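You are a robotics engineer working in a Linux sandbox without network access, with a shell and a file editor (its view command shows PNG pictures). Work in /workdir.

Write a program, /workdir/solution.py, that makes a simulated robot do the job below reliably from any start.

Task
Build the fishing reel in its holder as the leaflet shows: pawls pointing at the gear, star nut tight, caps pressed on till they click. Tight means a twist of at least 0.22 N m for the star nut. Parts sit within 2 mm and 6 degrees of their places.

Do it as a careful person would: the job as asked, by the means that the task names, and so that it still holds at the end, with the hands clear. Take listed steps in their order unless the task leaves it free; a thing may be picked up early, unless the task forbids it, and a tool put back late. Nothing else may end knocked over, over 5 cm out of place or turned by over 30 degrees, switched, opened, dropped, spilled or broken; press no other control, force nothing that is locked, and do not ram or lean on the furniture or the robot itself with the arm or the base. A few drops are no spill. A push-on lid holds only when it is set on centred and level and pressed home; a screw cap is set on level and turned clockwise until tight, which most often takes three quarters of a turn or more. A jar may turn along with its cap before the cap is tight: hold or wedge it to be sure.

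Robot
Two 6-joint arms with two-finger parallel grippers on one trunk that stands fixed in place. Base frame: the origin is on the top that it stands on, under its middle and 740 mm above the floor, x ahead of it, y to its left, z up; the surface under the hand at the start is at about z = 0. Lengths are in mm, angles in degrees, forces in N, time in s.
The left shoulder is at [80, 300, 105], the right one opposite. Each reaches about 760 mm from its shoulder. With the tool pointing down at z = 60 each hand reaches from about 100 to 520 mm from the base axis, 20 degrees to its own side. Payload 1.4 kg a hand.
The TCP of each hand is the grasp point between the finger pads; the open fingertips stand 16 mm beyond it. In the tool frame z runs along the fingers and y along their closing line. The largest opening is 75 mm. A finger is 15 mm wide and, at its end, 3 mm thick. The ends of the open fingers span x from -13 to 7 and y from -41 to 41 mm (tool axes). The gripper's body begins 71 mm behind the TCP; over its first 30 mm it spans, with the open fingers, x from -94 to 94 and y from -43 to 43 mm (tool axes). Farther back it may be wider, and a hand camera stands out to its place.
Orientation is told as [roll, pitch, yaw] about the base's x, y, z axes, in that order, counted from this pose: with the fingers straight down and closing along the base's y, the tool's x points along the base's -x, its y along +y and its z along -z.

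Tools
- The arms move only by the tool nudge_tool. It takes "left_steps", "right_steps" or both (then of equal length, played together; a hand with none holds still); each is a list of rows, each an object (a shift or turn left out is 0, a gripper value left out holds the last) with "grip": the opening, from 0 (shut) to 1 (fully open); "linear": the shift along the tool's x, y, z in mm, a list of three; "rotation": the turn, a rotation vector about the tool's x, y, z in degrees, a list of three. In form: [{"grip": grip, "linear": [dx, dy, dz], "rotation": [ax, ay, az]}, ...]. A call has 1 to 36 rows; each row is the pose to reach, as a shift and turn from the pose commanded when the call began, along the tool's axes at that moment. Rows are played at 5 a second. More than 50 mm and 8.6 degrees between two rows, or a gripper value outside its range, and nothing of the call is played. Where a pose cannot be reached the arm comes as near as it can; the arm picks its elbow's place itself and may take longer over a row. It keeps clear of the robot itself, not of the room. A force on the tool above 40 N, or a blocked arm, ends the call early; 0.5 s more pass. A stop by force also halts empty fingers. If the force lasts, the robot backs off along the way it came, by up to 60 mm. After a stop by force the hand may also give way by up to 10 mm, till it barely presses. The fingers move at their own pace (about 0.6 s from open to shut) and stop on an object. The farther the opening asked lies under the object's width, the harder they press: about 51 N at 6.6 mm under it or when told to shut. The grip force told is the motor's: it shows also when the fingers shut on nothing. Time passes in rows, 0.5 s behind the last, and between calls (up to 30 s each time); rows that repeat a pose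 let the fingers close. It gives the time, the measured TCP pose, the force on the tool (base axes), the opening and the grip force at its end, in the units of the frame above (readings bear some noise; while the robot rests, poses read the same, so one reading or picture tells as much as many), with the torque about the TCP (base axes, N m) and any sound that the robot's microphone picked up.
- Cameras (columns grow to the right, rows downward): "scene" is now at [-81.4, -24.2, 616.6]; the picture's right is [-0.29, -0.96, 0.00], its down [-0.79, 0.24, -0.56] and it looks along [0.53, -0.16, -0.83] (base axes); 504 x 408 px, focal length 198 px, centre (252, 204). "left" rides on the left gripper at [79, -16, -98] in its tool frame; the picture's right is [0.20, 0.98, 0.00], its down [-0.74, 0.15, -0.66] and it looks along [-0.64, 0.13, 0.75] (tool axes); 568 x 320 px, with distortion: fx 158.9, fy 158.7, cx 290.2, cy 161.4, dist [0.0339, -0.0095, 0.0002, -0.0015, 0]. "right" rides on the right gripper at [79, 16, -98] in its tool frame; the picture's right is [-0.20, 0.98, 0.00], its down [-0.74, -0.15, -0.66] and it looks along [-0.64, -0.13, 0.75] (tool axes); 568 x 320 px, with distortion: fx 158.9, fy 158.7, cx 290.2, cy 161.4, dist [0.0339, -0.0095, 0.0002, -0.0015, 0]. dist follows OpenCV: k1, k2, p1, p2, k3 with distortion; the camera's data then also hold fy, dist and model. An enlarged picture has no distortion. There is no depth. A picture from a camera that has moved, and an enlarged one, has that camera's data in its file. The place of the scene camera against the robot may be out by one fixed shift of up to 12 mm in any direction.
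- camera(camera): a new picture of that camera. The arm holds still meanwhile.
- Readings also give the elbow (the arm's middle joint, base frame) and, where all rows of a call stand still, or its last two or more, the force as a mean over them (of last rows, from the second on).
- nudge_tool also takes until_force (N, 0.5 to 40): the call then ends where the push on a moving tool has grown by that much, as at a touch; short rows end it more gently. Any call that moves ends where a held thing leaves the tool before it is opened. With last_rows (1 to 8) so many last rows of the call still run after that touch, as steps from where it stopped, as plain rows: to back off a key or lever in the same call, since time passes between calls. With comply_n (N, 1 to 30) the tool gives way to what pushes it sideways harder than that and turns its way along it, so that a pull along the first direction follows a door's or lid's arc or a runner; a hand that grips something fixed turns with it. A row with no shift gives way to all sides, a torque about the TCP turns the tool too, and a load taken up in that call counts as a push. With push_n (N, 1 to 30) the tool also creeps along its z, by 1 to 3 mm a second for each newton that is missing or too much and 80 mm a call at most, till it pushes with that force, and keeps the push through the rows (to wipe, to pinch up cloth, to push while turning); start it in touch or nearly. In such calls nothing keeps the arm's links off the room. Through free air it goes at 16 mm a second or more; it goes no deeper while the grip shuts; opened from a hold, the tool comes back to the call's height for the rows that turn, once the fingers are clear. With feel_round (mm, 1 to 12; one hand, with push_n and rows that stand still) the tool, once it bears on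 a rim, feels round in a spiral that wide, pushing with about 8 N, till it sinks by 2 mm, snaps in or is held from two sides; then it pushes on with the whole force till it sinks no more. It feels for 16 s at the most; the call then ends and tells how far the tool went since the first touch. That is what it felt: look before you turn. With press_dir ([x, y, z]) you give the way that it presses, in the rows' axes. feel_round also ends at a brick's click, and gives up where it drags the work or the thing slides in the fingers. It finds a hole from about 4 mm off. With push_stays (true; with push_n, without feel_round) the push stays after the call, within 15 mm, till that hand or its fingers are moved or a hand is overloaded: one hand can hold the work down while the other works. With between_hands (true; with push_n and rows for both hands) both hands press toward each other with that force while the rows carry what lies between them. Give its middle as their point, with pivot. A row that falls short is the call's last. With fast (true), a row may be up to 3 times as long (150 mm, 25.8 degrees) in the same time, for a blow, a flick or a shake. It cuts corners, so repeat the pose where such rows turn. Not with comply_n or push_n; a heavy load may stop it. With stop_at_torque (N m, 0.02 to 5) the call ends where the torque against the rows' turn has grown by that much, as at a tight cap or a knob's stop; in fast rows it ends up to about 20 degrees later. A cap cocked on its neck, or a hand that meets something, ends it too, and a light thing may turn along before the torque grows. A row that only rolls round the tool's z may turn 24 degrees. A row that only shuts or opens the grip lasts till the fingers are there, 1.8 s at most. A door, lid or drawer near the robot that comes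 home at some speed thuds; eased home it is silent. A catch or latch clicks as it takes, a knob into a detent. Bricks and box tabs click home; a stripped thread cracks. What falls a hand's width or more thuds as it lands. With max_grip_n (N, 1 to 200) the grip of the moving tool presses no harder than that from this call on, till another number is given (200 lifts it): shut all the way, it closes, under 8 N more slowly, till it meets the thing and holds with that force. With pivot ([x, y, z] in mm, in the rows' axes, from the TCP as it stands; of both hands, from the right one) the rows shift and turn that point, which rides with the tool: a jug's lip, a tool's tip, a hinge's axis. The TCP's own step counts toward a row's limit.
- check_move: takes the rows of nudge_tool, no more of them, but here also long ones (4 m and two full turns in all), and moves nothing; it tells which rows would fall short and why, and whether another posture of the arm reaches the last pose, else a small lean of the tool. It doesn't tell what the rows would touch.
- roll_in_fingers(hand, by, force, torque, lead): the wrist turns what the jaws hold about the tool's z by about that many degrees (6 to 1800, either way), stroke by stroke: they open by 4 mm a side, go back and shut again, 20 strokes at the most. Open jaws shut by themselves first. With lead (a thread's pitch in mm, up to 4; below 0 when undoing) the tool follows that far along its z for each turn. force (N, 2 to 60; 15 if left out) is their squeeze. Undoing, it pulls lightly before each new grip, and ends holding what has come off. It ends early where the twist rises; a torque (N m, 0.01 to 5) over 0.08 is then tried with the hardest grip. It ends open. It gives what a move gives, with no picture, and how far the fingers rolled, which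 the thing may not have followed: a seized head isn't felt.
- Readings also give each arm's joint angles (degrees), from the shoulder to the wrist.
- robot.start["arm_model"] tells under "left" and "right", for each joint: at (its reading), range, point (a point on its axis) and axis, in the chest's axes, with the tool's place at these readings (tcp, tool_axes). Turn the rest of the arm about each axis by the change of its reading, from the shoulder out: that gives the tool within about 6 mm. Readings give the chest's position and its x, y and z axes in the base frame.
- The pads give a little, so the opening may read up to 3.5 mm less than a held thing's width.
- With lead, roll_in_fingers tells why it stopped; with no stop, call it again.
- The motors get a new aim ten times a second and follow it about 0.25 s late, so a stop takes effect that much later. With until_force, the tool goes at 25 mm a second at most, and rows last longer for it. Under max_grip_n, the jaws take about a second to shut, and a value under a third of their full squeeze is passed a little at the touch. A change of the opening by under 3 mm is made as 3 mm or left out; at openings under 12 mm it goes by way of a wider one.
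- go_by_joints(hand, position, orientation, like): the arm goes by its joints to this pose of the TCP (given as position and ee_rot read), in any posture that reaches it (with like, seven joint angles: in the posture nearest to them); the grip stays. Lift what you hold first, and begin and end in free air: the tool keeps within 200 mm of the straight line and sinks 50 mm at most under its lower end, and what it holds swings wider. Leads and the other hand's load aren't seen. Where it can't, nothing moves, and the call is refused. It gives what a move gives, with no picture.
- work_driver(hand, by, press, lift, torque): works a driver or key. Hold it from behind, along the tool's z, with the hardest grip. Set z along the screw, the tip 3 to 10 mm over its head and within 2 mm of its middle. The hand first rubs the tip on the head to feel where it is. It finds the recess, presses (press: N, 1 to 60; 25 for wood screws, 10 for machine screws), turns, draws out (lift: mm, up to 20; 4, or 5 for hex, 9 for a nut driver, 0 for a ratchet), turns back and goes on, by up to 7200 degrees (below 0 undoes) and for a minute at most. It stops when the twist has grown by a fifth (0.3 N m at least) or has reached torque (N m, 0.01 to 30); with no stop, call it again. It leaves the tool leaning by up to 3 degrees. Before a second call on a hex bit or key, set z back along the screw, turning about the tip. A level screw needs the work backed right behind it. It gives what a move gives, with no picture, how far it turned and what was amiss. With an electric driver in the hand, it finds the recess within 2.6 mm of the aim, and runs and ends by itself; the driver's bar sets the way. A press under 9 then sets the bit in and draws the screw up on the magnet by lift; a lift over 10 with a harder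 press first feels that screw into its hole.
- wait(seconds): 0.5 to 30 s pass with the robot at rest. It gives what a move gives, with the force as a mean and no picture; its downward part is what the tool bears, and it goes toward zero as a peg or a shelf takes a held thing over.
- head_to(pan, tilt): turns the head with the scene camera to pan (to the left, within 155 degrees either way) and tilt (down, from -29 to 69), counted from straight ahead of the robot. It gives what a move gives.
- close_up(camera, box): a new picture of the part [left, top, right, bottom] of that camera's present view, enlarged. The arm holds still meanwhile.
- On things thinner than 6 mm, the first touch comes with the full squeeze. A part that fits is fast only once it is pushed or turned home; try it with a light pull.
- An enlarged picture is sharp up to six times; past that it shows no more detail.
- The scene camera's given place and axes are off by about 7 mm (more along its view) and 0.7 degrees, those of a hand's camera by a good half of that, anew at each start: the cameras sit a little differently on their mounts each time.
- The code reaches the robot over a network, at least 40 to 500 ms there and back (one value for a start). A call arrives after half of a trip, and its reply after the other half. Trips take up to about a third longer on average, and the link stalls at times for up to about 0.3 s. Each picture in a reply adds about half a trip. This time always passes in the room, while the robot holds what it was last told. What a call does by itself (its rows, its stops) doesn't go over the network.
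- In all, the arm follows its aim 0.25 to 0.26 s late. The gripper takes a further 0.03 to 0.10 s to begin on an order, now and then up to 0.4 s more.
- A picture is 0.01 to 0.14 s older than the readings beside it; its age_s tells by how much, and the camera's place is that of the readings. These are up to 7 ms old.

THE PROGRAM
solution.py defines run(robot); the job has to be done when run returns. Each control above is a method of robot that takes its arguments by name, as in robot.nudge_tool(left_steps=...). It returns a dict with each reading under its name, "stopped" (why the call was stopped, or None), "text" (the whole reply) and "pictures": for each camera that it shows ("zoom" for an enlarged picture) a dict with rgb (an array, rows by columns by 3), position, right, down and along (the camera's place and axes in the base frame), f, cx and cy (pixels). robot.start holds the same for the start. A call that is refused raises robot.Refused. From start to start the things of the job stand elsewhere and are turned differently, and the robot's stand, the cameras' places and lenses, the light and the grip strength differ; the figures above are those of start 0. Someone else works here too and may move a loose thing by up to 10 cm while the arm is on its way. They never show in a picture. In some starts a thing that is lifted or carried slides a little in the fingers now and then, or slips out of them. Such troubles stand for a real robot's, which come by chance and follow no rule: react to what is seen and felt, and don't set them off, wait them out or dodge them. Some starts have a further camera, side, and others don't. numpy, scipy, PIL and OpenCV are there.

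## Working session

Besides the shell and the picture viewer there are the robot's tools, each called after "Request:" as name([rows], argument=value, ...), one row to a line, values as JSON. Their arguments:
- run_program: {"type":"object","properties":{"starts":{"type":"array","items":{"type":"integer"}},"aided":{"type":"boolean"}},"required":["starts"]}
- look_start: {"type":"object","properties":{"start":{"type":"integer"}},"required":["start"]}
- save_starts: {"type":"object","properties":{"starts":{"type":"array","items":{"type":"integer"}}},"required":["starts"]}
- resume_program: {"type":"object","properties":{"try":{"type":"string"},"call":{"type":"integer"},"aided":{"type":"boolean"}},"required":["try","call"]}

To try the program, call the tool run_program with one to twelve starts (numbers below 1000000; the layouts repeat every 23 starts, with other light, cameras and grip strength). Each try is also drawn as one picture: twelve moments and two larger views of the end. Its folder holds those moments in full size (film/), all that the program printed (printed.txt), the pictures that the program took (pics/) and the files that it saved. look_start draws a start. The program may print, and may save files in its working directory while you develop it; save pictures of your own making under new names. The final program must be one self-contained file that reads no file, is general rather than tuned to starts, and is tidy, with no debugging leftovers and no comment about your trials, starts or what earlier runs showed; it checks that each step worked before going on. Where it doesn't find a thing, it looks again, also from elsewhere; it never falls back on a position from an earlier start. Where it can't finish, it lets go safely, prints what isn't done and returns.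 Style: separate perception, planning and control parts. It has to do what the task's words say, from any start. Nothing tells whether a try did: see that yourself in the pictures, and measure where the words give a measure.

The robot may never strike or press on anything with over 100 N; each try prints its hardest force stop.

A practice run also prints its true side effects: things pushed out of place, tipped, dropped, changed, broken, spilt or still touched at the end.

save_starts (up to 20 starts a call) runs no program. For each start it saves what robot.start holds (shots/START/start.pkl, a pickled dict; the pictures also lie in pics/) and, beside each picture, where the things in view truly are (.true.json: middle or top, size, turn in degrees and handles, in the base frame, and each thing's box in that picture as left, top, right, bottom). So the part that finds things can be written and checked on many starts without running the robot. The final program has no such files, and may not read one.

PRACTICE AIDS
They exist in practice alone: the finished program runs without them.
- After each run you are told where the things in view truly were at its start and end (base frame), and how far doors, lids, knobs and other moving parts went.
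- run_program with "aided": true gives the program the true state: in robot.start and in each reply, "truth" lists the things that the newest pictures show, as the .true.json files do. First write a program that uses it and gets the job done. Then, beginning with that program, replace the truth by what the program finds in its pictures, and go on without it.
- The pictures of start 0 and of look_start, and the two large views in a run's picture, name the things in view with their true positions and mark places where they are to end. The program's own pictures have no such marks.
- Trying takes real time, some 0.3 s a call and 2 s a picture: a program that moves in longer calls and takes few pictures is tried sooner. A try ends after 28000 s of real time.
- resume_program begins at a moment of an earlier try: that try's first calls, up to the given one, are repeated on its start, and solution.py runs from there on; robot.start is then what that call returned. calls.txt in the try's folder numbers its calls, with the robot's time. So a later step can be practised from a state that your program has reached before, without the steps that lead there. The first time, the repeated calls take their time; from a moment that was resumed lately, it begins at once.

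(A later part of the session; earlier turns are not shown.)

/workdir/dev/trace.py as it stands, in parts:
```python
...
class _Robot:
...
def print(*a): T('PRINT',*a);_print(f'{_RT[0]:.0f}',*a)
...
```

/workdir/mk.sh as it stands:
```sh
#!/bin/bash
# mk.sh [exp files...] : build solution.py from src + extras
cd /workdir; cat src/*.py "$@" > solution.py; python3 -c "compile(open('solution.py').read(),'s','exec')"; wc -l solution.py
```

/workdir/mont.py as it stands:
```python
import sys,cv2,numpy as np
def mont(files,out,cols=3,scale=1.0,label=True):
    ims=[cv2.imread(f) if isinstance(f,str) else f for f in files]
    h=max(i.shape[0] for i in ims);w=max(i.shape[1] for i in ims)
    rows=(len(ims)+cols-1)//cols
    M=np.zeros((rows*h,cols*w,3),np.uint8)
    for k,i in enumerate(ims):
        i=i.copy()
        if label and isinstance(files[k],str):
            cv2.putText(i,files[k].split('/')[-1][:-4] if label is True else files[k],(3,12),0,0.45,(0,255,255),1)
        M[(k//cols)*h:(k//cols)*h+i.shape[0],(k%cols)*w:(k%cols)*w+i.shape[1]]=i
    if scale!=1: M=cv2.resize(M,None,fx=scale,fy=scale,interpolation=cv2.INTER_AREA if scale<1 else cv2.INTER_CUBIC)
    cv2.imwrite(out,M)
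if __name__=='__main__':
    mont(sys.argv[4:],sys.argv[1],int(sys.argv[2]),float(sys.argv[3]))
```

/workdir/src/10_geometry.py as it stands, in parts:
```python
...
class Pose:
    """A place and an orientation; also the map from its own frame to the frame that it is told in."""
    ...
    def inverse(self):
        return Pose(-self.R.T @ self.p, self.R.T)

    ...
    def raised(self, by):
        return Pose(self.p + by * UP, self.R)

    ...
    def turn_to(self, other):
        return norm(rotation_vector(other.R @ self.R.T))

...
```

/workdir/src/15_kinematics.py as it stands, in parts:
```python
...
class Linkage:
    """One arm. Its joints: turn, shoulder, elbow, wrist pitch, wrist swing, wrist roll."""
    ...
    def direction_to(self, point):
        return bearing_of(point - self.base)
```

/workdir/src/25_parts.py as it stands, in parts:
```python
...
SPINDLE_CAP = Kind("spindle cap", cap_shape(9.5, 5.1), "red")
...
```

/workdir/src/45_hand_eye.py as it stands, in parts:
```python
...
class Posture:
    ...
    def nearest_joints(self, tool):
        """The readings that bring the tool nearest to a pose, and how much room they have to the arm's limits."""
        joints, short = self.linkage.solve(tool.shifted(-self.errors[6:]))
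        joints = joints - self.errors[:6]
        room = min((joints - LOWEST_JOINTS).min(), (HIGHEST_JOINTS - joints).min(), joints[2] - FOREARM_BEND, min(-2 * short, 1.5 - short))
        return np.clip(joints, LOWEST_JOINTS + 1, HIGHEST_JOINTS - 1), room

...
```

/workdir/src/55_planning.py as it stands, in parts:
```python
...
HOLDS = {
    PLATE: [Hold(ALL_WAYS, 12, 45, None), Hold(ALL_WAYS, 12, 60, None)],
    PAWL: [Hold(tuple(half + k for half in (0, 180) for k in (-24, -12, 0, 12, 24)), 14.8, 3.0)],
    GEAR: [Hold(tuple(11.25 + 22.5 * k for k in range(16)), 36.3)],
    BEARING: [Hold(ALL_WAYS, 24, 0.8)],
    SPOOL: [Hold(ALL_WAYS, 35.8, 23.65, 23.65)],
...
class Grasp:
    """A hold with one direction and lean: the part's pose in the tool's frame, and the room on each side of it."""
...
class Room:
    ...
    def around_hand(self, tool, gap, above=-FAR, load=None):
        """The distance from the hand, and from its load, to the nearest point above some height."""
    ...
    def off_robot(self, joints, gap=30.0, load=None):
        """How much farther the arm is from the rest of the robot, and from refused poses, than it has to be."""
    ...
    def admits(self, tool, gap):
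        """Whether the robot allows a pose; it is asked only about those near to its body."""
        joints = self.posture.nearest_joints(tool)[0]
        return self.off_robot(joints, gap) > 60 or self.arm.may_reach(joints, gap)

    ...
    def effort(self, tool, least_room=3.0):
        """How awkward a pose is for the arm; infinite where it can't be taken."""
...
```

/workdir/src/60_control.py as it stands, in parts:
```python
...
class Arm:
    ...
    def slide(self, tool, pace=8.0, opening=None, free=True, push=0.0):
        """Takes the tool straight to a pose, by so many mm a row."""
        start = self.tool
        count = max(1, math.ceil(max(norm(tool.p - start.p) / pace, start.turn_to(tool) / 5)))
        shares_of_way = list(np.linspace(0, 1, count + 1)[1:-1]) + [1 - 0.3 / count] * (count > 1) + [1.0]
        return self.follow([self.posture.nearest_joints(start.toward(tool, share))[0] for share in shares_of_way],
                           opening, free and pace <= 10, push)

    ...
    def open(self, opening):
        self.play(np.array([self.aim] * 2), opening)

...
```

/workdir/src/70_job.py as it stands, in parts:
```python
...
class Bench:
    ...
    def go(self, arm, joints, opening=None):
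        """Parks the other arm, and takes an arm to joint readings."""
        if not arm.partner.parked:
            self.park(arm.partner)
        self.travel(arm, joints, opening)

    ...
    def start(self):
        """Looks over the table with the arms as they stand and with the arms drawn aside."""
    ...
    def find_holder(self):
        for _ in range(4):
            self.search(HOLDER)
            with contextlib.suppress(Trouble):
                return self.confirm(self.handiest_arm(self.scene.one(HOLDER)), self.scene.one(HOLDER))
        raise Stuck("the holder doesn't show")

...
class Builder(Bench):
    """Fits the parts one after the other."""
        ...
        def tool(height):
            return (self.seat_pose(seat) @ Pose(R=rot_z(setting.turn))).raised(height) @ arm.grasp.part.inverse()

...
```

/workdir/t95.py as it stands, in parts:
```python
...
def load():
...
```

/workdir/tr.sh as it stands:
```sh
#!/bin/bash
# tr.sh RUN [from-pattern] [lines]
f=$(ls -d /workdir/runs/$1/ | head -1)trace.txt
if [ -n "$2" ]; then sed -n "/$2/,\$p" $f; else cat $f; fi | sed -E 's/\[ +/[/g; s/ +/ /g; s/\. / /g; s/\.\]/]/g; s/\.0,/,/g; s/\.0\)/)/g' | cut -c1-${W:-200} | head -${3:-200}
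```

```bash
cd /workdir && cat > exp/foot.py <<'E'
def run(robot):
    R=_Robot(robot);b=Builder(R);rng=np.random.default_rng(int(abs(robot.start['left_position'][0])*100));out=[];last={}
    on=R.nudge_tool
    def nt(**kw):
        c=robot.check_move(**{k:v for k,v in kw.items() if k.endswith('steps')});r=on(**kw);last.update(check=c['text'],text=r['text'],dt=r['t']-c.get('t',0),n=len(next(v for k,v in kw.items() if k.endswith('steps'))));return r
    try:
        b.start();b.find_holder();R.nudge_tool=nt
        for arm in b.arms:
            n=0
            for _ in range(3000):
                s=1 if n<14 else -1
                p=np.array([rng.uniform(60,110),s*rng.uniform(170,192),0.]);way,lean=rng.uniform(-110,110),rng.uniform(-32,47)
                g=Grasp(HOLDS[SPINDLE_CAP][0],arm.linkage.direction_to(p)+way,lean);tool=Pose(p)@g.part.inverse()
                if min(arm.posture.nearest_joints(t)[1] for t in(tool,tool.raised(21)))<3: continue
                room=b.room(arm)
                if room.effort(tool)+room.effort(tool.raised(21))==math.inf or room.around_hand(tool.raised(3),31)<4 or room.off_robot(arm.posture.nearest_joints(tool)[0])>70: continue
                if not all(room.admits(tool.raised(h),31) for h in(-3,21)): continue
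                n+=1;arm.posture.shunned.clear()
                for h in (21,12,3):
                    q=arm.posture.nearest_joints(tool.raised(h))[0];last.clear()
                    try: ok=(b.go(arm,q,31),True)[1] if h==21 else arm.slide(tool.raised(h))
                    except Trouble as e: ok=False
                    out.append(dict(side=arm.side,p=p,way=way,lean=lean,h=h,q=q,read=arm.posture.read.copy(),ok=ok,err=arm.posture.errors.copy(),F=arm.reply[arm.side+'_force'],other=arm.partner.posture.read.copy(),**last))
                    pickle.dump(out,open('foot.pkl','wb'))
                    if not ok: break
                arm.posture.shunned.clear()
                if last: arm.slide(arm.tool.raised(25),15.,free=False)
                if n>=28: break
        print('n',len(out),'bad',sum(not o['ok'] for o in out))
    except Exception: print(traceback.format_exc()[-700:])
E
./mk.sh dev/trace.py exp/foot.py
```

```text
3346 solution.py
```

Request:
run_program(starts=[76,53,59,49], aided=true)

```text
start 76: the program ran to its end; ended at 630 s after 1514 calls; force stops 2, the hardest at 45 N; side effects: none; picture: runs/039_start76/film.png
truly, at the start (base frame, mm): reel back plate middle [789.0, 315.0, 49.0], turned -47.0 degrees; check pawl middle [598.0, 294.0, 5.0], turned 11.0 degrees; ratchet gear middle [711.0, 413.0, 5.0], turned -67.0 degrees; ball bearing middle [469.0, 189.0, 4.0], turned 110.0 degrees; line spool middle [172.0, 192.0, 29.0], turned -115.0 degrees; ball bearing middle [534.0, 221.0, 4.0], turned -72.0 degrees; cork washer middle [193.0, -16.0, 17.0], turned -148.0 degrees; pressure plate middle [165.0, -93.0, 4.0], turned -107.0 degrees; spacer sleeve middle [88.0, -29.0, 6.0], turned -91.0 degrees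; reel handle middle [325.0, 298.0, 13.0], turned 5.0 degrees; reel handle middle [316.0, -10.0, 13.0], turned 24.0 degrees; line guard middle [420.0, 260.0, 21.0], turned 2.0 degrees; star nut middle [220.0, -220.0, 6.0], turned -32.0 degrees; spindle cap middle [89.0, -180.0, 7.0], turned -81.0 degrees; handle cap middle [613.0, 227.0, 7.0], turned -149.0 degrees; handle cap middle [514.0, 144.0, 7.0], turned -72.0 degrees
truly, at the end (base frame, mm): reel back plate middle [789.0, 315.0, 49.0], turned -47.0 degrees; check pawl middle [598.0, 294.0, 5.0], turned 11.0 degrees; ratchet gear middle [711.0, 413.0, 5.0], turned -67.0 degrees; ball bearing middle [469.0, 189.0, 4.0], turned 110.0 degrees; line spool middle [188.0, 197.0, 29.0], turned -110.0 degrees; ball bearing middle [534.0, 221.0, 4.0], turned -72.0 degrees; cork washer middle [193.0, -16.0, 17.0], turned -148.0 degrees; pressure plate middle [165.0, -93.0, 4.0], turned -107.0 degrees; spacer sleeve middle [88.0, -29.0, 6.0], turned -91.0 degrees; reel handle middle [325.0, 298.0, 13.0], turned 5.0 degrees; reel handle middle [346.0, 20.0, 13.0], turned 25.0 degrees; line guard middle [420.0, 260.0, 21.0], turned 2.0 degrees; star nut middle [220.0, -220.0, 6.0], turned -32.0 degrees; spindle cap middle [82.0, -179.0, 7.0], turned -86.0 degrees; handle cap middle [613.0, 227.0, 7.0], turned -149.0 degrees; handle cap middle [514.0, 144.0, 7.0], turned -72.0 degrees
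630 n 132 bad 6

start 53: the program ran to its end; ended at 618 s after 1280 calls; force stops 1, the hardest at 42 N; side effects: none; picture: runs/039_start53/film.png
truly, at the start (base frame, mm): reel back plate middle [789.0, 315.0, 49.0], turned -47.0 degrees; check pawl middle [598.0, 294.0, 5.0], turned 11.0 degrees; ratchet gear middle [711.0, 413.0, 5.0], turned -67.0 degrees; ball bearing middle [469.0, 189.0, 4.0], turned 110.0 degrees; line spool middle [172.0, 192.0, 29.0], turned -115.0 degrees; ball bearing middle [534.0, 221.0, 4.0], turned -72.0 degrees; reel handle middle [325.0, 298.0, 13.0], turned 5.0 degrees; reel handle middle [316.0, -10.0, 13.0], turned 24.0 degrees; line guard middle [420.0, 260.0, 21.0], turned 2.0 degrees; star nut middle [220.0, -220.0, 6.0], turned -32.0 degrees; handle cap middle [613.0, 227.0, 7.0], turned -149.0 degrees; handle cap middle [514.0, 144.0, 7.0], turned -72.0 degrees; reel grease box middle [325.0, -396.0, 30.0], turned -137.0 degrees; washer rest middle [193.0, -16.0, 8.0], turned -148.0 degrees; leaflet middle [596.0, -64.0, 133.0], turned -131.0 degrees
truly, at the end (base frame, mm): reel back plate middle [789.0, 315.0, 49.0], turned -47.0 degrees; check pawl middle [598.0, 294.0, 5.0], turned 11.0 degrees; ratchet gear middle [711.0, 413.0, 5.0], turned -67.0 degrees; ball bearing middle [469.0, 189.0, 4.0], turned 110.0 degrees; line spool middle [169.0, 193.0, 29.0], turned -121.0 degrees; cork washer middle [193.0, -16.0, 17.0], turned -148.0 degrees; pressure plate middle [165.0, -93.0, 4.0], turned -107.0 degrees; spacer sleeve middle [88.0, -29.0, 6.0], turned -91.0 degrees; reel handle middle [325.0, 298.0, 13.0], turned 5.0 degrees; reel handle middle [316.0, -10.0, 13.0],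 turned 24.0 degrees; line guard middle [420.0, 260.0, 21.0], turned 2.0 degrees; star nut middle [220.0, -220.0, 6.0], turned -32.0 degrees; handle cap middle [613.0, 227.0, 7.0], turned -149.0 degrees; handle cap middle [514.0, 144.0, 7.0], turned -72.0 degrees; washer rest middle [193.0, -16.0, 8.0], turned -148.0 degrees
590 n 62 bad 11

start 59: the program ran to its end; ended at 857 s after 2504 calls; force stops 0; side effects: none; picture: runs/039_start59/film.png
truly, at the start (base frame, mm): reel back plate middle [480.0, 312.0, 49.0], turned 85.0 degrees; check pawl middle [375.0, 457.0, 5.0], turned -159.0 degrees; check pawl middle [559.0, 425.0, 5.0], turned 122.0 degrees; ratchet gear middle [562.0, 525.0, 5.0], turned 127.0 degrees; ball bearing middle [291.0, 416.0, 4.0], turned 134.0 degrees; line spool middle [234.0, 265.0, 29.0], turned 137.0 degrees; ball bearing middle [414.0, 491.0, 4.0], turned -98.0 degrees; cork washer middle [308.0, -49.0, 17.0], turned -155.0 degrees; pressure plate middle [295.0, 49.0, 4.0], turned -174.0 degrees; reel handle middle [365.0, -83.0, 13.0], turned -167.0 degrees; line guard middle [355.0, 524.0, 21.0], turned 110.0 degrees; handle cap middle [602.0, 114.0, 7.0], turned -92.0 degrees; handle cap middle [556.0, 131.0, 7.0], turned -97.0 degrees; reel grease box middle [325.0, -396.0, 30.0], turned -137.0 degrees; washer rest middle [308.0, -49.0, 8.0], turned -155.0 degrees; leaflet middle [601.0, -83.0, 133.0], turned -135.0 degrees
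truly, at the end (base frame, mm): reel back plate middle [480.0, 312.0, 49.0], turned 85.0 degrees; check pawl middle [375.0, 457.0, 5.0], turned -159.0 degrees; check pawl middle [559.0, 425.0, 5.0], turned 122.0 degrees; ratchet gear middle [562.0, 525.0, 5.0], turned 127.0 degrees; ball bearing middle [291.0, 416.0, 4.0], turned 134.0 degrees; line spool middle [234.0, 265.0, 29.0], turned 137.0 degrees; ball bearing middle [414.0, 491.0, 4.0], turned -98.0 degrees; cork washer middle [308.0, -49.0, 17.0], turned -155.0 degrees; pressure plate middle [295.0, 49.0, 4.0], turned -174.0 degrees; spacer sleeve middle [7.0, -219.0, 6.0], turned 41.0 degrees; reel handle middle [365.0, -83.0, 13.0], turned -167.0 degrees; reel handle middle [81.0, 113.0, 13.0], turned 59.0 degrees; line guard middle [355.0, 524.0, 21.0], turned 110.0 degrees; star nut middle [137.0, 141.0, 6.0], turned -136.0 degrees; spindle cap middle [147.0, -200.0, 7.0], turned -91.0 degrees; handle cap middle [602.0, 114.0, 7.0], turned -92.0 degrees
572 n 127 bad 1

start 49: the program ran to its end; ended at 753 s after 1147 calls; force stops 2, the hardest at 46 N; side effects: none; picture: runs/039_start49/film.png
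truly, at the start (base frame, mm): reel back plate middle [176.0, 53.0, 49.0], turned -92.0 degrees; check pawl middle [234.0, 204.0, 5.0], turned 22.0 degrees; check pawl middle [224.0, 155.0, 5.0], turned 9.0 degrees; ratchet gear middle [328.0, 98.0, 5.0], turned -95.0 degrees; ball bearing middle [356.0, 169.0, 4.0], turned -161.0 degrees; line spool middle [439.0, -222.0, 29.0], turned -80.0 degrees; ball bearing middle [374.0, 302.0, 4.0], turned -15.0 degrees; cork washer middle [382.0, -405.0, 17.0], turned -121.0 degrees; pressure plate middle [478.0, -509.0, 4.0], turned -122.0 degrees; spacer sleeve middle [275.0, -358.0, 6.0], turned -170.0 degrees; reel handle middle [454.0, -384.0, 13.0], turned -107.0 degrees; reel handle middle [182.0, -266.0, 13.0], turned 77.0 degrees; line guard middle [467.0, 76.0, 21.0], turned 85.0 degrees; star nut middle [222.0, -601.0, 6.0], turned 140.0 degrees; spindle cap middle [288.0, -510.0, 7.0], turned -159.0 degrees; handle cap middle [416.0, 67.0, 7.0], turned -66.0 degrees
truly, at the end (base frame, mm): reel back plate middle [48.0, -138.0, 49.0], turned -61.0 degrees; check pawl middle [234.0, 204.0, 5.0], turned 22.0 degrees; check pawl middle [224.0, 155.0, 5.0], turned 9.0 degrees; ratchet gear middle [328.0, 98.0, 5.0], turned -95.0 degrees; ball bearing middle [356.0, 169.0, 4.0], turned -161.0 degrees; line spool middle [439.0, -222.0, 29.0], turned -80.0 degrees; ball bearing middle [374.0, 302.0, 4.0], turned -15.0 degrees; cork washer middle [382.0, -405.0, 17.0], turned -121.0 degrees; pressure plate middle [478.0, -509.0, 4.0], turned -122.0 degrees; spacer sleeve middle [275.0, -358.0, 6.0], turned -170.0 degrees; reel handle middle [454.0, -384.0, 13.0], turned -107.0 degrees; reel handle middle [182.0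, -266.0, 13.0], turned 77.0 degrees; line guard middle [467.0, 76.0, 21.0], turned 85.0 degrees; handle cap middle [416.0, 67.0, 7.0], turned -66.0 degrees; handle cap middle [490.0, 25.0, 7.0], turned -158.0 degrees; washer rest middle [382.0, -405.0, 8.0], turned -121.0 degrees
753 n 162 bad 4
```

```bash
cd /workdir && cat > t104.py <<'E'
from lab import *
np.set_printoptions(precision=0)
for f in sorted(glob.glob('runs/039*/foot.pkl')):
    print(f)
    for o in pickle.load(open(f,'rb')):
        if o['ok']: continue
        L=Linkage(o['side']);a,b=L.tool(o['q']),L.tool(o['read'])
        tx=[l for l in o.get('text','').split('\n') if 'stopp' in l or 'short' in l or 'far as' in l]
        print(o['side'],o['p'][:2],'way',int(o['way']),'lean',int(o['lean']),'h',o['h'],'miss',b.p-a.p,int(a.turn_to(b)),'F',np.array(o['F']),'n',o.get('n'),'dt',round(o.get('dt',0),1),o.get('check','')[:150],'|',' '.join(tx)[:110])
E
python3 t104.py
```

```text
runs/039_start49/foot.pkl
right [101. 185.] way 99 lean -6 h 21 miss [ -93. -796.  172.] 80 F [ 0.  0. -1.] n 4 dt 457.7 every row is in reach | 
right [  64. -171.] way -18 lean -25 h 21 miss [-10.  -6.   7.] 6 F [-0.  2.  2.] n 34 dt 620.5 every row is in reach | stopped in row 34 (right hand): the force on the tool passed its limit at 46 N (the readings are from after th
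right [  92. -190.] way 47 lean -16 h 3 miss [ 6.  4. 40.] 4 F [-7.  3. 17.] n 7 dt 637.5 right hand would fall short: row 6 (row 6: the arm would meet the robot's body; short by 3.0 mm and 0.0 degrees; no clear posture reaches the last pos | right hand out of reach, approached as far as the arm can: row 7 (row 7: the arm would meet the robot's body; 
right [  99. -176.] way -41 lean 6 h 21 miss [-1. -1. -7.] 1 F [-0. -1. -0.] n 21 dt 750.3 every row is in reach | stopped in row 21 (right hand): the force on the tool passed its limit at 40 N (the readings are from after th
runs/039_start53/foot.pkl
left [ 72. 187.] way 6 lean -27 h 21 miss [41. 29.  2.] 15 F [ 0. -2.  3.] n 5 dt 446.2 every row is in reach | stopped in row 3 (left hand): the force on the tool passed its limit at 42 N (the readings are from after the 
right [ 84. 187.] way 43 lean 27 h 21 miss [ -77. -778.  173.] 130 F [ 0.  1. -2.] n 1 dt 464.8 every row is in reach | 
right [ 76. 175.] way 30 lean 25 h 21 miss [ -67. -766.  196.] 141 F [ 0.  1. -2.] n 3 dt 473.9 every row is in reach | 
right [ 65. 173.] way 50 lean 2 h 21 miss [ -55. -769.  220.] 121 F [ 0.  3. -2.] n 3 dt 483.4 every row is in reach | 
right [ 65. 181.] way 11 lean 34 h 21 miss [ 22. -35.  30.] 75 F [ 1. -2. -2.] n 3 dt 547.5 every row is in reach | 
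right [ 73. 185.] way 20 lean 29 h 21 miss [ 14. -54.  69.] 84 F [-0. -1. -1.] n 3 dt 553.0 every row is in reach | 
right [ 78. 179.] way 62 lean 40 h 21 miss [  5. -62. 105.] 127 F [ 1. -2. -1.] n 3 dt 560.1 every row is in reach | 
right [ 63. 176.] way 29 lean 40 h 21 miss [ 25. -70. 133.] 98 F [0. 2. 1.] n 3 dt 573.1 every row is in reach | 
right [ 95. 173.] way -55 lean 23 h 21 miss [ -0. -75. 128.] 16 F [-0. -1. -2.] n 3 dt 578.0 every row is in reach | 
right [ 87. 178.] way 40 lean 23 h 21 miss [  1. -84. 125.] 106 F [-1.  0.  0.] n 3 dt 582.8 every row is in reach | 
right [ 71. 181.] way 97 lean 12 h 21 miss [ 18. -96. 123.] 163 F [-0. -0.  1.] n 3 dt 587.8 every row is in reach | 
runs/039_start59/foot.pkl
right [ 75. 180.] way 103 lean 10 h 21 miss [ -69. -783.  174.] 67 F [ 0.  1. -0.] n 21 dt 407.4 every row is in reach | 
runs/039_start76/foot.pkl
right [ 69. 181.] way 88 lean 14 h 21 miss [ -74. -773.  174.] 82 F [ 1. -0. -0.] n 5 dt 340.1 every row is in reach | 
right [ 95. 175.] way 93 lean -31 h 21 miss [ -90. -771.  193.] 95 F [-0.  2. -2.] n 6 dt 348.6 every row is in reach | 
right [ 74. 184.] way 76 lean 16 h 21 miss [ 19. -18.  22.] 113 F [ 1.  1. -1.] n 6 dt 389.0 every row is in reach | 
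right [107. 190.] way 103 lean -12 h 21 miss [-14. -11.  26.] 71 F [-1. -1. -1.] n 6 dt 428.6 every row is in reach | 
right [ 88. 175.] way 14 lean 45 h 21 miss [ -2.  -3. -12.] 2 F [-0.  1.  1.] n 30 dt 498.9 every row is in reach | stopped in row 30 (right hand): the force on the tool passed its limit at 40 N (the readings are from after th
right [  82. -181.] way -55 lean -21 h 21 miss [ 26.  19. -20.] 7 F [0. 0. 7.] n 28 dt 538.3 every row is in reach | stopped in row 28 (right hand): the force on the tool passed its limit at 45 N (the readings are from after th
```

```bash
cd /workdir && cat > t104.py <<'E'
from lab import *
np.set_printoptions(precision=0)
own=[];oth=[]
for f in sorted(glob.glob('runs/039*/foot.pkl')):
    for o in pickle.load(open(f,'rb')):
        if o['h']!=3 or not o['ok']: continue
        L=Linkage(o['side']);s=L.sign
        (own if o['p'][1]*s>0 else oth).append((int(o['way']*s),int(o['lean']),int(o['p'][0]),int(o['p'][1]*s)))
print(sorted(own));print(sorted(oth))
E
python3 t104.py; grep -n -B6 "STOPPED.*blocked" runs/032_start53/trace.txt | grep -v TRUTH | cut -c1-200; awk '$2>1610 && $2<1630' runs/038_start76/calls.txt; awk '$2>1863 && $2<1876' runs/038_start76/calls.txt | tr '\n' ';'; grep scene runs/039_start49/trace.txt | cut -c1-700
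```

```text
[(-91, -25, 102, 174), (-84, 25, 73, 174), (-80, 12, 90, 173), (-58, 2, 87, 170), (-55, -13, 109, 176), (-47, -13, 67, 175), (-46, -21, 106, 181), (-44, -16, 103, 170), (-44, -11, 65, 170), (-34, -24, 106, 180), (-24, -23, 86, 180), (-22, -22, 86, 171), (-21, -27, 90, 179), (-17, -29, 84, 186), (-16, -31, 90, 186), (-9, -22, 105, 186), (-8, -25, 88, 175), (-6, -22, 86, 181), (-4, -20, 77, 172), (-4, -17, 90, 172), (-2, -22, 75, 174), (1, -30, 98, 181), (2, -28, 87, 191), (2, -16, 102, 183), (5, -16, 99, 172), (8, -22, 92, 171), (11, -24, 95, 191), (11, -20, 70, 174), (13, -23, 90, 172), (13, -18, 91, 170), (16, -20, 83, 179), (17, -21, 106, 179), (17, -11, 65, 178), (19, -27, 65, 179), (20, -31, 69, 187), (21, -11, 65, 183), (21, -11, 81, 185), (23, -16, 67, 170), (25, -23, 61, 174), (25, -20, 77, 171), (27, -24, 69, 170), (27, -18, 70, 185), (29, -27, 105, 187), (30, -2, 109, 172), (32, 8, 81, 172), (33, -12, 81, 188), (33, -4, 81, 171), (33, 2, 96, 174), (35, -14, 73, 176), (36, 4, 77, 173), (37, 7, 104, 175), (38, -3, 92, 178), (39, -7, 91, 175), (41, -17, 109, 173), (41, -5, 89, 181), (41, 9, 104, 174), (42, -25, 82, 172), (42, -3, 93, 173), (43, 6, 106, 172), (44, -17, 94, 175), (45, 18, 105, 171), (47, 0, 107, 171), (48, -6, 67, 171), (50, -3, 101, 171), (52, -24, 101, 190), (56, -14, 62, 172), (56, -12, 100, 186), (59, -1, 102, 191), (60, -24, 96, 182), (60, -14, 89, 175), (61, -9, 108, 176), (67, -16, 90, 173), (70, -22, 109, 172), (72, -17, 104, 184), (73, -20, 107, 177), (83, -12, 102, 175), (84, -25, 99, 173), (87, -11, 99, 174), (107, -31, 102, 179), (108, -28, 106, 176)]
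[(-107, -15, 90, -184), (-75, 30, 109, -181), (-75, 38, 94, -180), (-73, 36, 105, -170), (-69, 46, 108, -178), (-63, 32, 98, -170), (-63, 42, 99, -188), (-62, 35, 109, -183), (-61, 21, 108, -178), (-61, 26, 107, -173), (-60, 45, 105, -181), (-57, 38, 107, -190), (-56, 21, 103, -183), (-51, 27, 98, -171), (-48, 37, 103, -189), (-41, 31, 103, -175), (-40, 25, 87, -182), (-40, 34, 104, -188), (-40, 41, 70, -177), (-36, 38, 76, -170), (-36, 41, 76, -175), (-33, 35, 86, -178), (-31, 43, 89, -178), (-29, 38, 75, -174), (-29, 45, 103, -184), (-28, 37, 71, -185), (-27, 37, 78, -179), (-26, 41, 103, -176), (-24, 37, 101, -170), (-24, 39, 75, -175), (-24, 40, 81, -179), (-23, 45, 75, -174), (-22, 32, 63, -176), (-20, 39, 90, -171), (-19, 37, 87, -173), (-17, 38, 88, -172), (-17, 45, 86, -173), (-16, 44, 73, -179), (-10, 41, 86, -178), (-7, 36, 101, -170), (-5, 44, 91, -170), (-2, 41, 94, -173), (32, 36, 99, -171), (33, 39, 107, -186), (42, 36, 94, -172), (49, 17, 92, -170), (58, 41, 94, -170), (88, -19, 107, -174), (90, -15, 109, -184), (90, -1, 106, -171), (91, -16, 104, -174), (92, -22, 105, -175), (93, -18, 106, -172), (94, -27, 84, -170), (95, -20, 103, -179), (95, -19, 108, -175), (95, 1, 102, -172), (96, -25, 108, -184), (96, -19, 98, -180), (96, -16, 109, -182), (97, -28, 91, -185), (99, -10, 102, -187), (100, -25, 90, -170), (100, -17, 94, -185), (101, -12, 91, -170), (104, -20, 93, -189), (104, -15, 96, -174), (104, 4, 102, -170), (104, 6, 104, -176), (105, -14, 89, -180), (107, -8, 95, -174), (107, -2, 105, -180), (109, -17, 90, -187)]
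1759-1584.1 PRINT Once more: the arm was stopped on its way
1760-1584.1  plan spindle cap ('left', 5.9, 10)
1761-1584.1  travel left [[96, -155, 81]]
1762-1585.4   TEXT stops so far: 1, the hardest at 40 N
1763-1586.6   TEXT stops so far: 2, the hardest at 40 N
1764-1586.6   TEXT stopped in row 3 (left hand): the arm was blocked (arm near the robot's body); the commanded pose is now the measured one
1765:1586.6   STOPPED stopped in row 3 (left hand): the arm was blocked (arm near the robot's body); the commanded pose is now the measured one
1395 1611.5 s nudge_tool
1396 1613.1 s nudge_tool
1397 1613.3 s check_move
1398 1613.4 s check_move
1399 1613.5 s check_move
1400 1613.6 s check_move
1401 1613.8 s check_move
1402 1613.9 s check_move
1403 1614.0 s check_move
1404 1614.2 s check_move
1405 1614.3 s check_move
1406 1614.4 s check_move
1407 1614.5 s check_move
1408 1614.6 s check_move
1409 1614.7 s check_move
1410 1614.8 s check_move
1411 1614.8 s check_move
1412 1614.9 s check_move
1413 1615.0 s check_move
1414 1615.2 s check_move
1415 1615.3 s check_move
1416 1615.4 s check_move
1417 1615.5 s check_move
1418 1615.6 s check_move
1419 1615.7 s check_move
1420 1615.8 s check_move
1421 1615.9 s check_move
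1422 1616.0 s check_move
1423 1616.1 s check_move
1424 1616.2 s check_move
1425 1616.3 s check_move
1426 1616.8 s check_move
1427 1616.9 s check_move
1428 1617.0 s check_move
1429 1617.1 s check_move
1430 1617.2 s check_move
1431 1617.3 s check_move
1432 1618.0 s check_move
1433 1618.9 s go_by_joints
1434 1625.5 s nudge_tool
1435 1625.7 s check_move
1436 1625.8 s check_move
1437 1626.1 s check_move
1438 1626.3 s check_move
1439 1627.1 s go_by_joints
2718 1864.0 s nudge_tool;2719 1864.2 s close_up;2720 1864.9 s check_move;2721 1865.0 s check_move;2722 1865.1 s check_move;2723 1865.2 s check_move;2724 1865.3 s check_move;2725 1865.5 s check_move;2726 1865.6 s check_move;2727 1865.7 s check_move;2728 1865.8 s check_move;2729 1865.9 s check_move;2730 1866.0 s check_move;2731 1866.1 s check_move;2732 1866.2 s check_move;2733 1866.4 s check_move;2734 1866.5 s check_move;2735 1866.6 s check_move;2736 1866.8 s check_move;2737 1866.9 s check_move;2738 1867.0 s check_move;2739 1867.2 s check_move;2740 1867.3 s check_move;2741 1867.3 s check_move;2742 1867.5 s check_move;2743 1867.6 s check_move;2744 1867.7 s check_move;2745 1867.8 s check_move;2746 1867.9 s check_move;2747 1868.0 s check_move;2748 1868.1 s check_move;2749 1868.2 s check_move;2750 1868.3 s check_move;2751 1868.5 s check_move;2752 1868.6 s check_move;2753 1868.7 s check_move;2754 1868.8 s check_move;2755 1868.9 s check_move;2756 1869.0 s check_move;2757 1869.1 s check_move;2758 1869.2 s check_move;2759 1869.3 s check_move;2760 1869.5 s check_move;2761 1869.6 s check_move;2762 1869.7 s check_move;2763 1869.8 s check_move;2764 1869.9 s check_move;2765 1870.4 s check_move;2766 1870.5 s check_move;2767 1870.6 s check_move;2768 1870.7 s check_move;2769 1870.8 s check_move;2770 1870.9 s check_move;2771 1871.0 s check_move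;2772 1871.1 s check_move;2773 1872.3 s check_move;2774 1873.5 s nudge_tool;2775 1874.3 s check_move;2776 1874.4 s check_move;2777 1875.2 s go_by_joints;   0.0 scene ['holder 0.65 [ 287 -181]', 'star nut 0.59 [ 222 -601]', 'line guar 0.72 [465  75]', 'handle 0.68 [ 451 -383]', 'bearing 0.74 [356 169]', 'handle ca 0.82 [417  67]', 'pawl 0.66 [220 154]', 'back plat 0.73 [172  53]', 'spool 0.63 [ 439 -221]', 'handle 0.69 [ 182 -266]', 'gear 0.64 [328  98]', 'handle ca 0.78 [492  24]', 'bearing 0.71 [373 301]', 'pawl 0.64 [231 203]']
  58.4 scene ['holder 0.65 [ 283 -182]', 'star nut 0.59 [ 222 -601]', 'handle 0.68 [ 453 -383]', 'handle ca 0.82 [414  66]', 'pawl 0.66 [220 154]', 'handle 0.69 [ 182 -266]', 'gear 0.64 [327  96]', 'handle ca 0.83 [493  33]', 'leaflet 0.95 [ 621 -146]', 'washer re 0.66 [ 383 -407]', 'cork wash 0.66 [ 383 -407]', 'line guar 0.73 [465  75]', 'bearing 0.74 [356 169]', 'pressure  0.76 [ 477 -510]', 'pawl 0.66 [231 203]', 'sleeve 0.70 [ 274 -358]', 'back plat 0.73 [173  53]', 'spool 0.68 [ 439 -222]', 'bearing 0.72 [371 299]']
```

```bash
cd /workdir && cat > exp/foot2.py <<'E'
def run(robot):
    R=_Robot(robot);b=Builder(R);b.start();L,Rr=b.arms
    def trial(arm,p,way,lean,op=31):
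        p=np.array([*p,0.]);g=Grasp(HOLDS[SPINDLE_CAP][0],arm.linkage.direction_to(p)+way,lean);tool=Pose(p)@g.part.inverse()
        for h in (70,45,33,21,12,5):
            q=arm.posture.nearest_joints(tool.raised(h))[0];arm.posture.shunned.clear()
            try: ok=(b.go(arm,q,60),True)[1] if h==70 else arm.slide(tool.raised(h),opening=op)
            except Trouble as e: ok=False;print(e)
            if not ok: break
        print(arm.side,p,way,lean,'h',h,ok,'read',arm.reply[arm.side+'_position'],arm.posture.read,'want',q,'F',arm.reply[arm.side+'_force'])
        arm.posture.shunned.clear();arm.slide(arm.tool.raised(50),15.,free=False)
    try:
        Rr.posture.errors=np.array(RERR);trial(Rr,(84.4,-191.3),-47,-8)
        L.posture.errors=np.array([0.3,1.2,-0.7,3.7,1.2,-2.7,4.7,0.8,-2.3]);trial(L,(88.9,-179.8),-33,44);trial(L,(91,-173.5),-33,38);trial(L,(89,-180),-3,44);trial(L,(89,-180),-60,44)
        trial(L,(130,-150),-33,44)
    except Exception: print(traceback.format_exc()[-700:])
E
python3 - <<'E' >> exp/foot2.py
import pickle
print('RERR=',pickle.load(open('/workdir/runs/038_start76/state11.pkl','rb'))['arms'][1][2].round(2).tolist())
E
tail -1 exp/foot2.py; ./mk.sh dev/trace.py exp/foot2.py; W=150 ./tr.sh 039_start49 | grep -n "travel" | sed -n 1,40p | cut -c1-150 | head -5
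```

```text
RERR= [-0.04, -0.04, -0.06, -2.43, 1.65, 0.79, -9.79, -5.15, 1.91]
3333 solution.py
26: 0.0 travel left [[394, 295, 180], [260, 300, 212]]
27: 41.7 travel left [[-5, 610, 222]]
32: 47.3 travel right [[397, -294, 179], [260, -299, 204]]
33: 52.8 travel right [[22, -603, 214]]
37: 58.4 travel right [[235, -208, 124]]
```

Request:
run_program(starts=[76], aided=true)

```text
start 76: the program ran to its end; ended at 183 s after 158 calls; force stops 0; side effects: none; picture: runs/040_start76/film.png
truly, at the start (base frame, mm): reel back plate middle [789.0, 315.0, 49.0], turned -47.0 degrees; check pawl middle [598.0, 294.0, 5.0], turned 11.0 degrees; ratchet gear middle [711.0, 413.0, 5.0], turned -67.0 degrees; ball bearing middle [469.0, 189.0, 4.0], turned 110.0 degrees; line spool middle [172.0, 192.0, 29.0], turned -115.0 degrees; ball bearing middle [534.0, 221.0, 4.0], turned -72.0 degrees; cork washer middle [193.0, -16.0, 17.0], turned -148.0 degrees; pressure plate middle [165.0, -93.0, 4.0], turned -107.0 degrees; spacer sleeve middle [88.0, -29.0, 6.0], turned -91.0 degrees; reel handle middle [325.0, 298.0, 13.0], turned 5.0 degrees; reel handle middle [316.0, -10.0, 13.0], turned 24.0 degrees; line guard middle [420.0, 260.0, 21.0], turned 2.0 degrees; star nut middle [220.0, -220.0, 6.0], turned -32.0 degrees; spindle cap middle [89.0, -180.0, 7.0], turned -81.0 degrees; handle cap middle [613.0, 227.0, 7.0], turned -149.0 degrees; handle cap middle [514.0, 144.0, 7.0], turned -72.0 degrees
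truly, at the end (base frame, mm): reel back plate middle [789.0, 315.0, 49.0], turned -47.0 degrees; check pawl middle [598.0, 294.0, 5.0], turned 11.0 degrees; ratchet gear middle [711.0, 413.0, 5.0], turned -67.0 degrees; ball bearing middle [469.0, 189.0, 4.0], turned 110.0 degrees; line spool middle [172.0, 192.0, 29.0], turned -115.0 degrees; ball bearing middle [534.0, 221.0, 4.0], turned -72.0 degrees; cork washer middle [193.0, -16.0, 17.0], turned -148.0 degrees; pressure plate middle [165.0, -93.0, 4.0], turned -107.0 degrees; spacer sleeve middle [88.0, -29.0, 6.0], turned -91.0 degrees; reel handle middle [325.0, 298.0, 13.0], turned 5.0 degrees; line guard middle [420.0, 260.0, 21.0], turned 2.0 degrees; star nut middle [220.0, -220.0, 6.0], turned -32.0 degrees; spindle cap middle [89.0, -180.0, 7.0], turned -81.0 degrees; handle cap middle [613.0, 227.0, 7.0], turned -149.0 degrees; handle cap middle [514.0, 144.0, 7.0], turned -72.0 degrees; washer rest middle [193.0, -16.0, 8.0], turned -148.0 degrees
101 right [  84.4 -191.3    0. ] -47 -8 h 5 True read [92.3, -200.3, 75.8] [ 58.1 -16.7 133.3  75.5   2.   26.6] want [ 57.9 -13.9 143.1  60.5   2.   26.5] F [0.5, -1.4, 1.0]
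126 left [  88.9 -179.8    0. ] -33 44 h 5 True read [84.2, -184.4, 78.5] [-80.6  21.6  98.4  19.8 -27.4  33.3] want [-80.4  24.5 104.3  10.3 -27.4  33.3] F [0.8, -0.2, 0.7]
141 left [  91.  -173.5    0. ] -33 38 h 5 True read [86.8, -177.4, 70.4] [-81.5  24.   93.6  27.9 -23.6  34.4] want [-81.5  25.9  99.1  19.2 -23.5  34.4] F [-0.6, 0.9, 0.5]
156 left [  89. -180.    0.] -3 44 h 5 True read [80.6, -177.3, 78.0] [-86.8  17.4 104.3  13.4  -3.3   4.8] want [-86.8  20.4 111.9  -0.4  -3.3   4.9] F [0.1, 0.4, 1.3]
174 left [  89. -180.    0.] -60 44 h 5 True read [88.0, -185.2, 81.1] [-77.1  34.8  74.1  51.7 -41.9  65.7] want [-77.   35.2  84.7  37.5 -41.9  65.6] F [-0.2, -1.0, 1.0]
182 left [ 130. -150.    0.] -33 44 h 5 True read [88.8, -194.5, 181.4] [-77.2  48.   27.5  87.  -42.1  65.6] want [-74.6  19.5 111.5   8.2 -27.6  33.7] F [1.0, -3.9, 1.0]
```

```bash
cd /workdir && W=190 ./tr.sh 040_start76 | grep -v "TRUTH\|scene\|round\|follow" | tail -52; tail -32 runs/040_start76/calls.txt | tr '\n' ';'
```

```text
 121.9 TEXT left hand out of reach, approached as far as the arm can: row 2 (row 2: the arm would meet the robot's body; short by 7.0 mm and 0.0 degrees)
 121.9 slide [0.3 0.8 -13.5] miss [0.2 0 10.1] 0.20 F [0.1 -0.4 0.5] tip z 44.53
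 122.9 TEXT left hand out of reach, approached as far as the arm can: row 2 (row 2: the arm would meet the robot's body; short by 7.0 mm and 0.0 degrees)
 122.9 slide [-0.2 -0 -22.1] miss [-0.1 0.2 21.9] 0.20 F [-0.7 0.4 0.2] tip z 44.35
 124.1 TEXT left hand out of reach, approached as far as the arm can: row 3 (row 3: the arm would meet the robot's body; short by 4.0 mm and 0.0 degrees)
 124.1 slide [0.1 -0.1 -30.9] miss [0.8 0.1 30.9] 0.20 F [-0.7 2.6 0.2] tip z 44.34
 125.8 TEXT left hand out of reach, approached as far as the arm can: row 5 (row 5: the arm would meet the robot's body; short by 8.0 mm and 0.0 degrees)
 125.8 slide [-0.7 -0 -37.9] miss [-1.9 0.5 40.1] 0.70 F [0.8 -0.2 0.7] tip z 46.55
 125.8 PRINT left [88.9 -179.8 0 ] -33 44 h 5 True read [84.2, -184.4, 78.5] [-80.6 21.6 98.4 19.8 -27.4 33.3] want [-80.4 24.5 104.3 10.3 -27.4 33.3] F [0.8, -0.2, 0.7]
 127.8 slide [0 0 50] miss [0.4 -2.8 40.6] 0.50 F [0.5 0.6 -1.6] tip z 137.10
 127.8 travel left [[94, -166, 88]]
 132.1 slide [-0.6 0.1 -64.1] miss [-0.4 -0.3 34 ] 1.10 F [-1 -0.7 0.8] tip z 80.50
 134.3 slide [0.4 0.6 -46.2] miss [-0.5 0.8 34.8] 1.20 F [-0.6 -0.3 0.8] tip z 69.30
 136.5 slide [0.5 -0.5 -47 ] miss [0.2 2.4 33.3] 1.30 F [-0.1 -0.8 1 ] tip z 55.69
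 138.7 slide [-0.2 -2.2 -42.4] miss [-0.2 2.1 34.2] 1.10 F [0.1 0 1 ] tip z 47.66
 140.9 slide [0.2 -1.9 -41.4] miss [-0.9 3.3 32.7] 1.30 F [-0.6 0.9 0.5] tip z 39.06
 140.9 PRINT left [91 -173.5 0 ] -33 38 h 5 True read [86.8, -177.4, 70.4] [-81.5 24 93.6 27.9 -23.6 34.4] want [-81.5 25.9 99.1 19.2 -23.5 34.4] F [-0.6, 0.9, 0.5]
 142.9 slide [0 0 50] miss [1.1 -3.3 41 ] 0.40 F [0.7 -1.3 0.2] tip z 129.98
 142.9 travel left [[88, -171, 87]]
 147.9 slide [-1.9 0 -61.9] miss [-1.7 3.2 31.1] 1.80 F [0.5 -0.3 0.2] tip z 77.68
 150.2 slide [1.7 -2.8 -43.4] miss [0.3 3.5 28.5] 2.00 F [-0.7 -0.4 1.2] tip z 63.15
 152.4 slide [-0.4 -3.1 -40.9] miss [1.3 5.3 26.3] 2.30 F [-0.9 1.9 0.8] tip z 48.91
 154.0 TEXT left hand out of reach, approached as far as the arm can: row 5 (row 5: the arm would meet the robot's body; short by 4.0 mm and 0.0 degrees)
 154.0 slide [-1.2 -4.9 -35.7] miss [-0.7 5.6 31.8] 2.40 F [0.6 -0.8 1.8] tip z 45.45
 155.6 TEXT left hand out of reach, approached as far as the arm can: row 5 (row 5: the arm would meet the robot's body; short by 4.0 mm and 0.0 degrees)
 155.6 slide [0.6 -5.1 -39.3] miss [-0.4 6.5 39.1] 3.20 F [0.1 0.4 1.3] tip z 45.85
 155.6 PRINT left [89 -180 0] -3 44 h 5 True read [80.6, -177.3, 78.0] [-86.8 17.4 104.3 13.4 -3.3 4.8] want [-86.8 20.4 111.9 -0.4 -3.3 4.9] F [0.1, 0.4, 1.3]
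 157.7 slide [0 0 50] miss [0.5 -3.9 56 ] 0.60 F [-0.1 0.9 -2.2] tip z 151.85
 157.7 travel left [[96, -175, 87]]
 164.0 slide [0.1 1.7 -67.8] miss [-1.1 -0.4 47.1] 1.80 F [1.2 -2.6 1.2] tip z 93.29
 166.7 slide [1.1 0.8 -59.2] miss [-2.2 4 29.4] 3.80 F [0.1 -1.9 0.4] tip z 63.28
 168.8 slide [2 -3.3 -41.7] miss [-0.3 -0.2 48 ] 1.20 F [-0.1 -3.3 1.4] tip z 70.35
 171.7 slide [0.2 0.4 -57.1] miss [-1.7 3.6 38.5] 2.80 F [-0.3 -0.1 0.9] tip z 51.49
 173.7 TEXT left hand out of reach, approached as far as the arm can: row 7 (row 7: the arm would meet the robot's body; short by 5.0 mm and 0.0 degrees)
 173.7 slide [1.5 -3 -45.7] miss [-1.6 5.3 45.6] 3.30 F [-0.2 -1 1 ] tip z 51.54
 173.7 PRINT left [89 -180 0] -60 44 h 5 True read [88, -185.2, 81.1] [-77.1 34.8 74.1 51.7 -41.9 65.7] want [-77 35.2 84.7 37.5 -41.9 65.6] F [-0.2, -1, 1.0]
 175.8 slide [0 0 50] miss [2.6 -5.1 47.9] 2.50 F [-0.7 4.1 -1.4] tip z 148.96
 175.8 travel left [[133, -142, 87]]
 177.2 TEXT left hand out of reach, approached as far as the arm can: row 1 (row 1: joint 4 at its end (1 is at the shoulder); short by 26.0 mm and 2.0 degrees)
 178.0 TEXT left hand out of reach, approached as far as the arm can: row 1 (row 1: joint 4 at its end (1 is at the shoulder); short by 23.0 mm and 6.0 degrees)
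 178.0 slide [35.7 35.5 -105.9] miss [-41.3 -30.8 106.8] 32.50 F [-1.4 3.6 -1.3] tip z 152.33
 179.1 TEXT left hand out of reach, approached as far as the arm can: row 1 (row 1: joint 4 at its end (1 is at the shoulder); short by 34.0 mm and 8.0 degrees)
 179.1 slide [36.3 35.8 -119.1] miss [-41.5 -33.5 119.9] 32.60 F [0.8 -2.7 0.6] tip z 153.56
 179.9 TEXT left hand out of reach, approached as far as the arm can: row 1 (row 1: joint 4 at its end (1 is at the shoulder); short by 30.0 mm and 6.0 degrees)
 179.9 slide [36.5 38.4 -132.2] miss [-41.8 -32.5 129.4] 32.80 F [1 -0.8 0.5] tip z 151.01
 180.8 TEXT left hand out of reach, approached as far as the arm can: row 1 (row 1: joint 4 at its end (1 is at the shoulder); short by 31.0 mm and 6.0 degrees)
 180.8 slide [36.8 37.6 -138.7] miss [-42.2 -32.5 138.4] 32.80 F [-0.1 2.7 -0.6] tip z 151.00
 181.6 TEXT left hand out of reach, approached as far as the arm can: row 1 (row 1: joint 4 at its end (1 is at the shoulder); short by 33.0 mm and 6.0 degrees)
 181.6 slide [37.3 37.5 -145.7] miss [-42.9 -32.9 145.7] 33.00 F [1 -3.9 1 ] tip z 151.30
 181.6 PRINT left [130 -150 0] -33 44 h 5 True read [88.8, -194.5, 181.4] [-77.2 48 27.5 87 -42.1 65.6] want [-74.6 19.5 111.5 8.2 -27.6 33.7] F [1, -3.9, 1.0]
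 182.5 TEXT left hand out of reach, approached as far as the arm can: row 1 (row 1: joint 4 at its end (1 is at the shoulder); short by 41.0 mm and 5.0 degrees)
 182.5 slide [0 0 50] miss [-1.8 -0.1 -50.2] 0.20 F [-0.7 2.9 -0.7] tip z 151.10
127 127.9 s check_move;128 129.3 s nudge_tool;129 132.1 s nudge_tool;130 134.3 s nudge_tool;131 136.5 s nudge_tool;132 138.7 s nudge_tool;133 140.9 s nudge_tool;134 142.9 s nudge_tool;135 143.1 s check_move;136 145.3 s nudge_tool;137 147.9 s nudge_tool;138 150.2 s nudge_tool;139 152.4 s nudge_tool;140 154.0 s nudge_tool;141 155.6 s nudge_tool;142 157.7 s nudge_tool;143 157.8 s check_move;144 161.0 s nudge_tool;145 164.0 s nudge_tool;146 166.7 s nudge_tool;147 168.8 s nudge_tool;148 171.7 s nudge_tool;149 173.7 s nudge_tool;150 175.8 s nudge_tool;151 175.9 s check_move;152 177.2 s nudge_tool;153 178.0 s nudge_tool;154 179.1 s nudge_tool;155 179.9 s nudge_tool;156 180.8 s nudge_tool;157 181.6 s nudge_tool;158 182.5 s nudge_tool;
```

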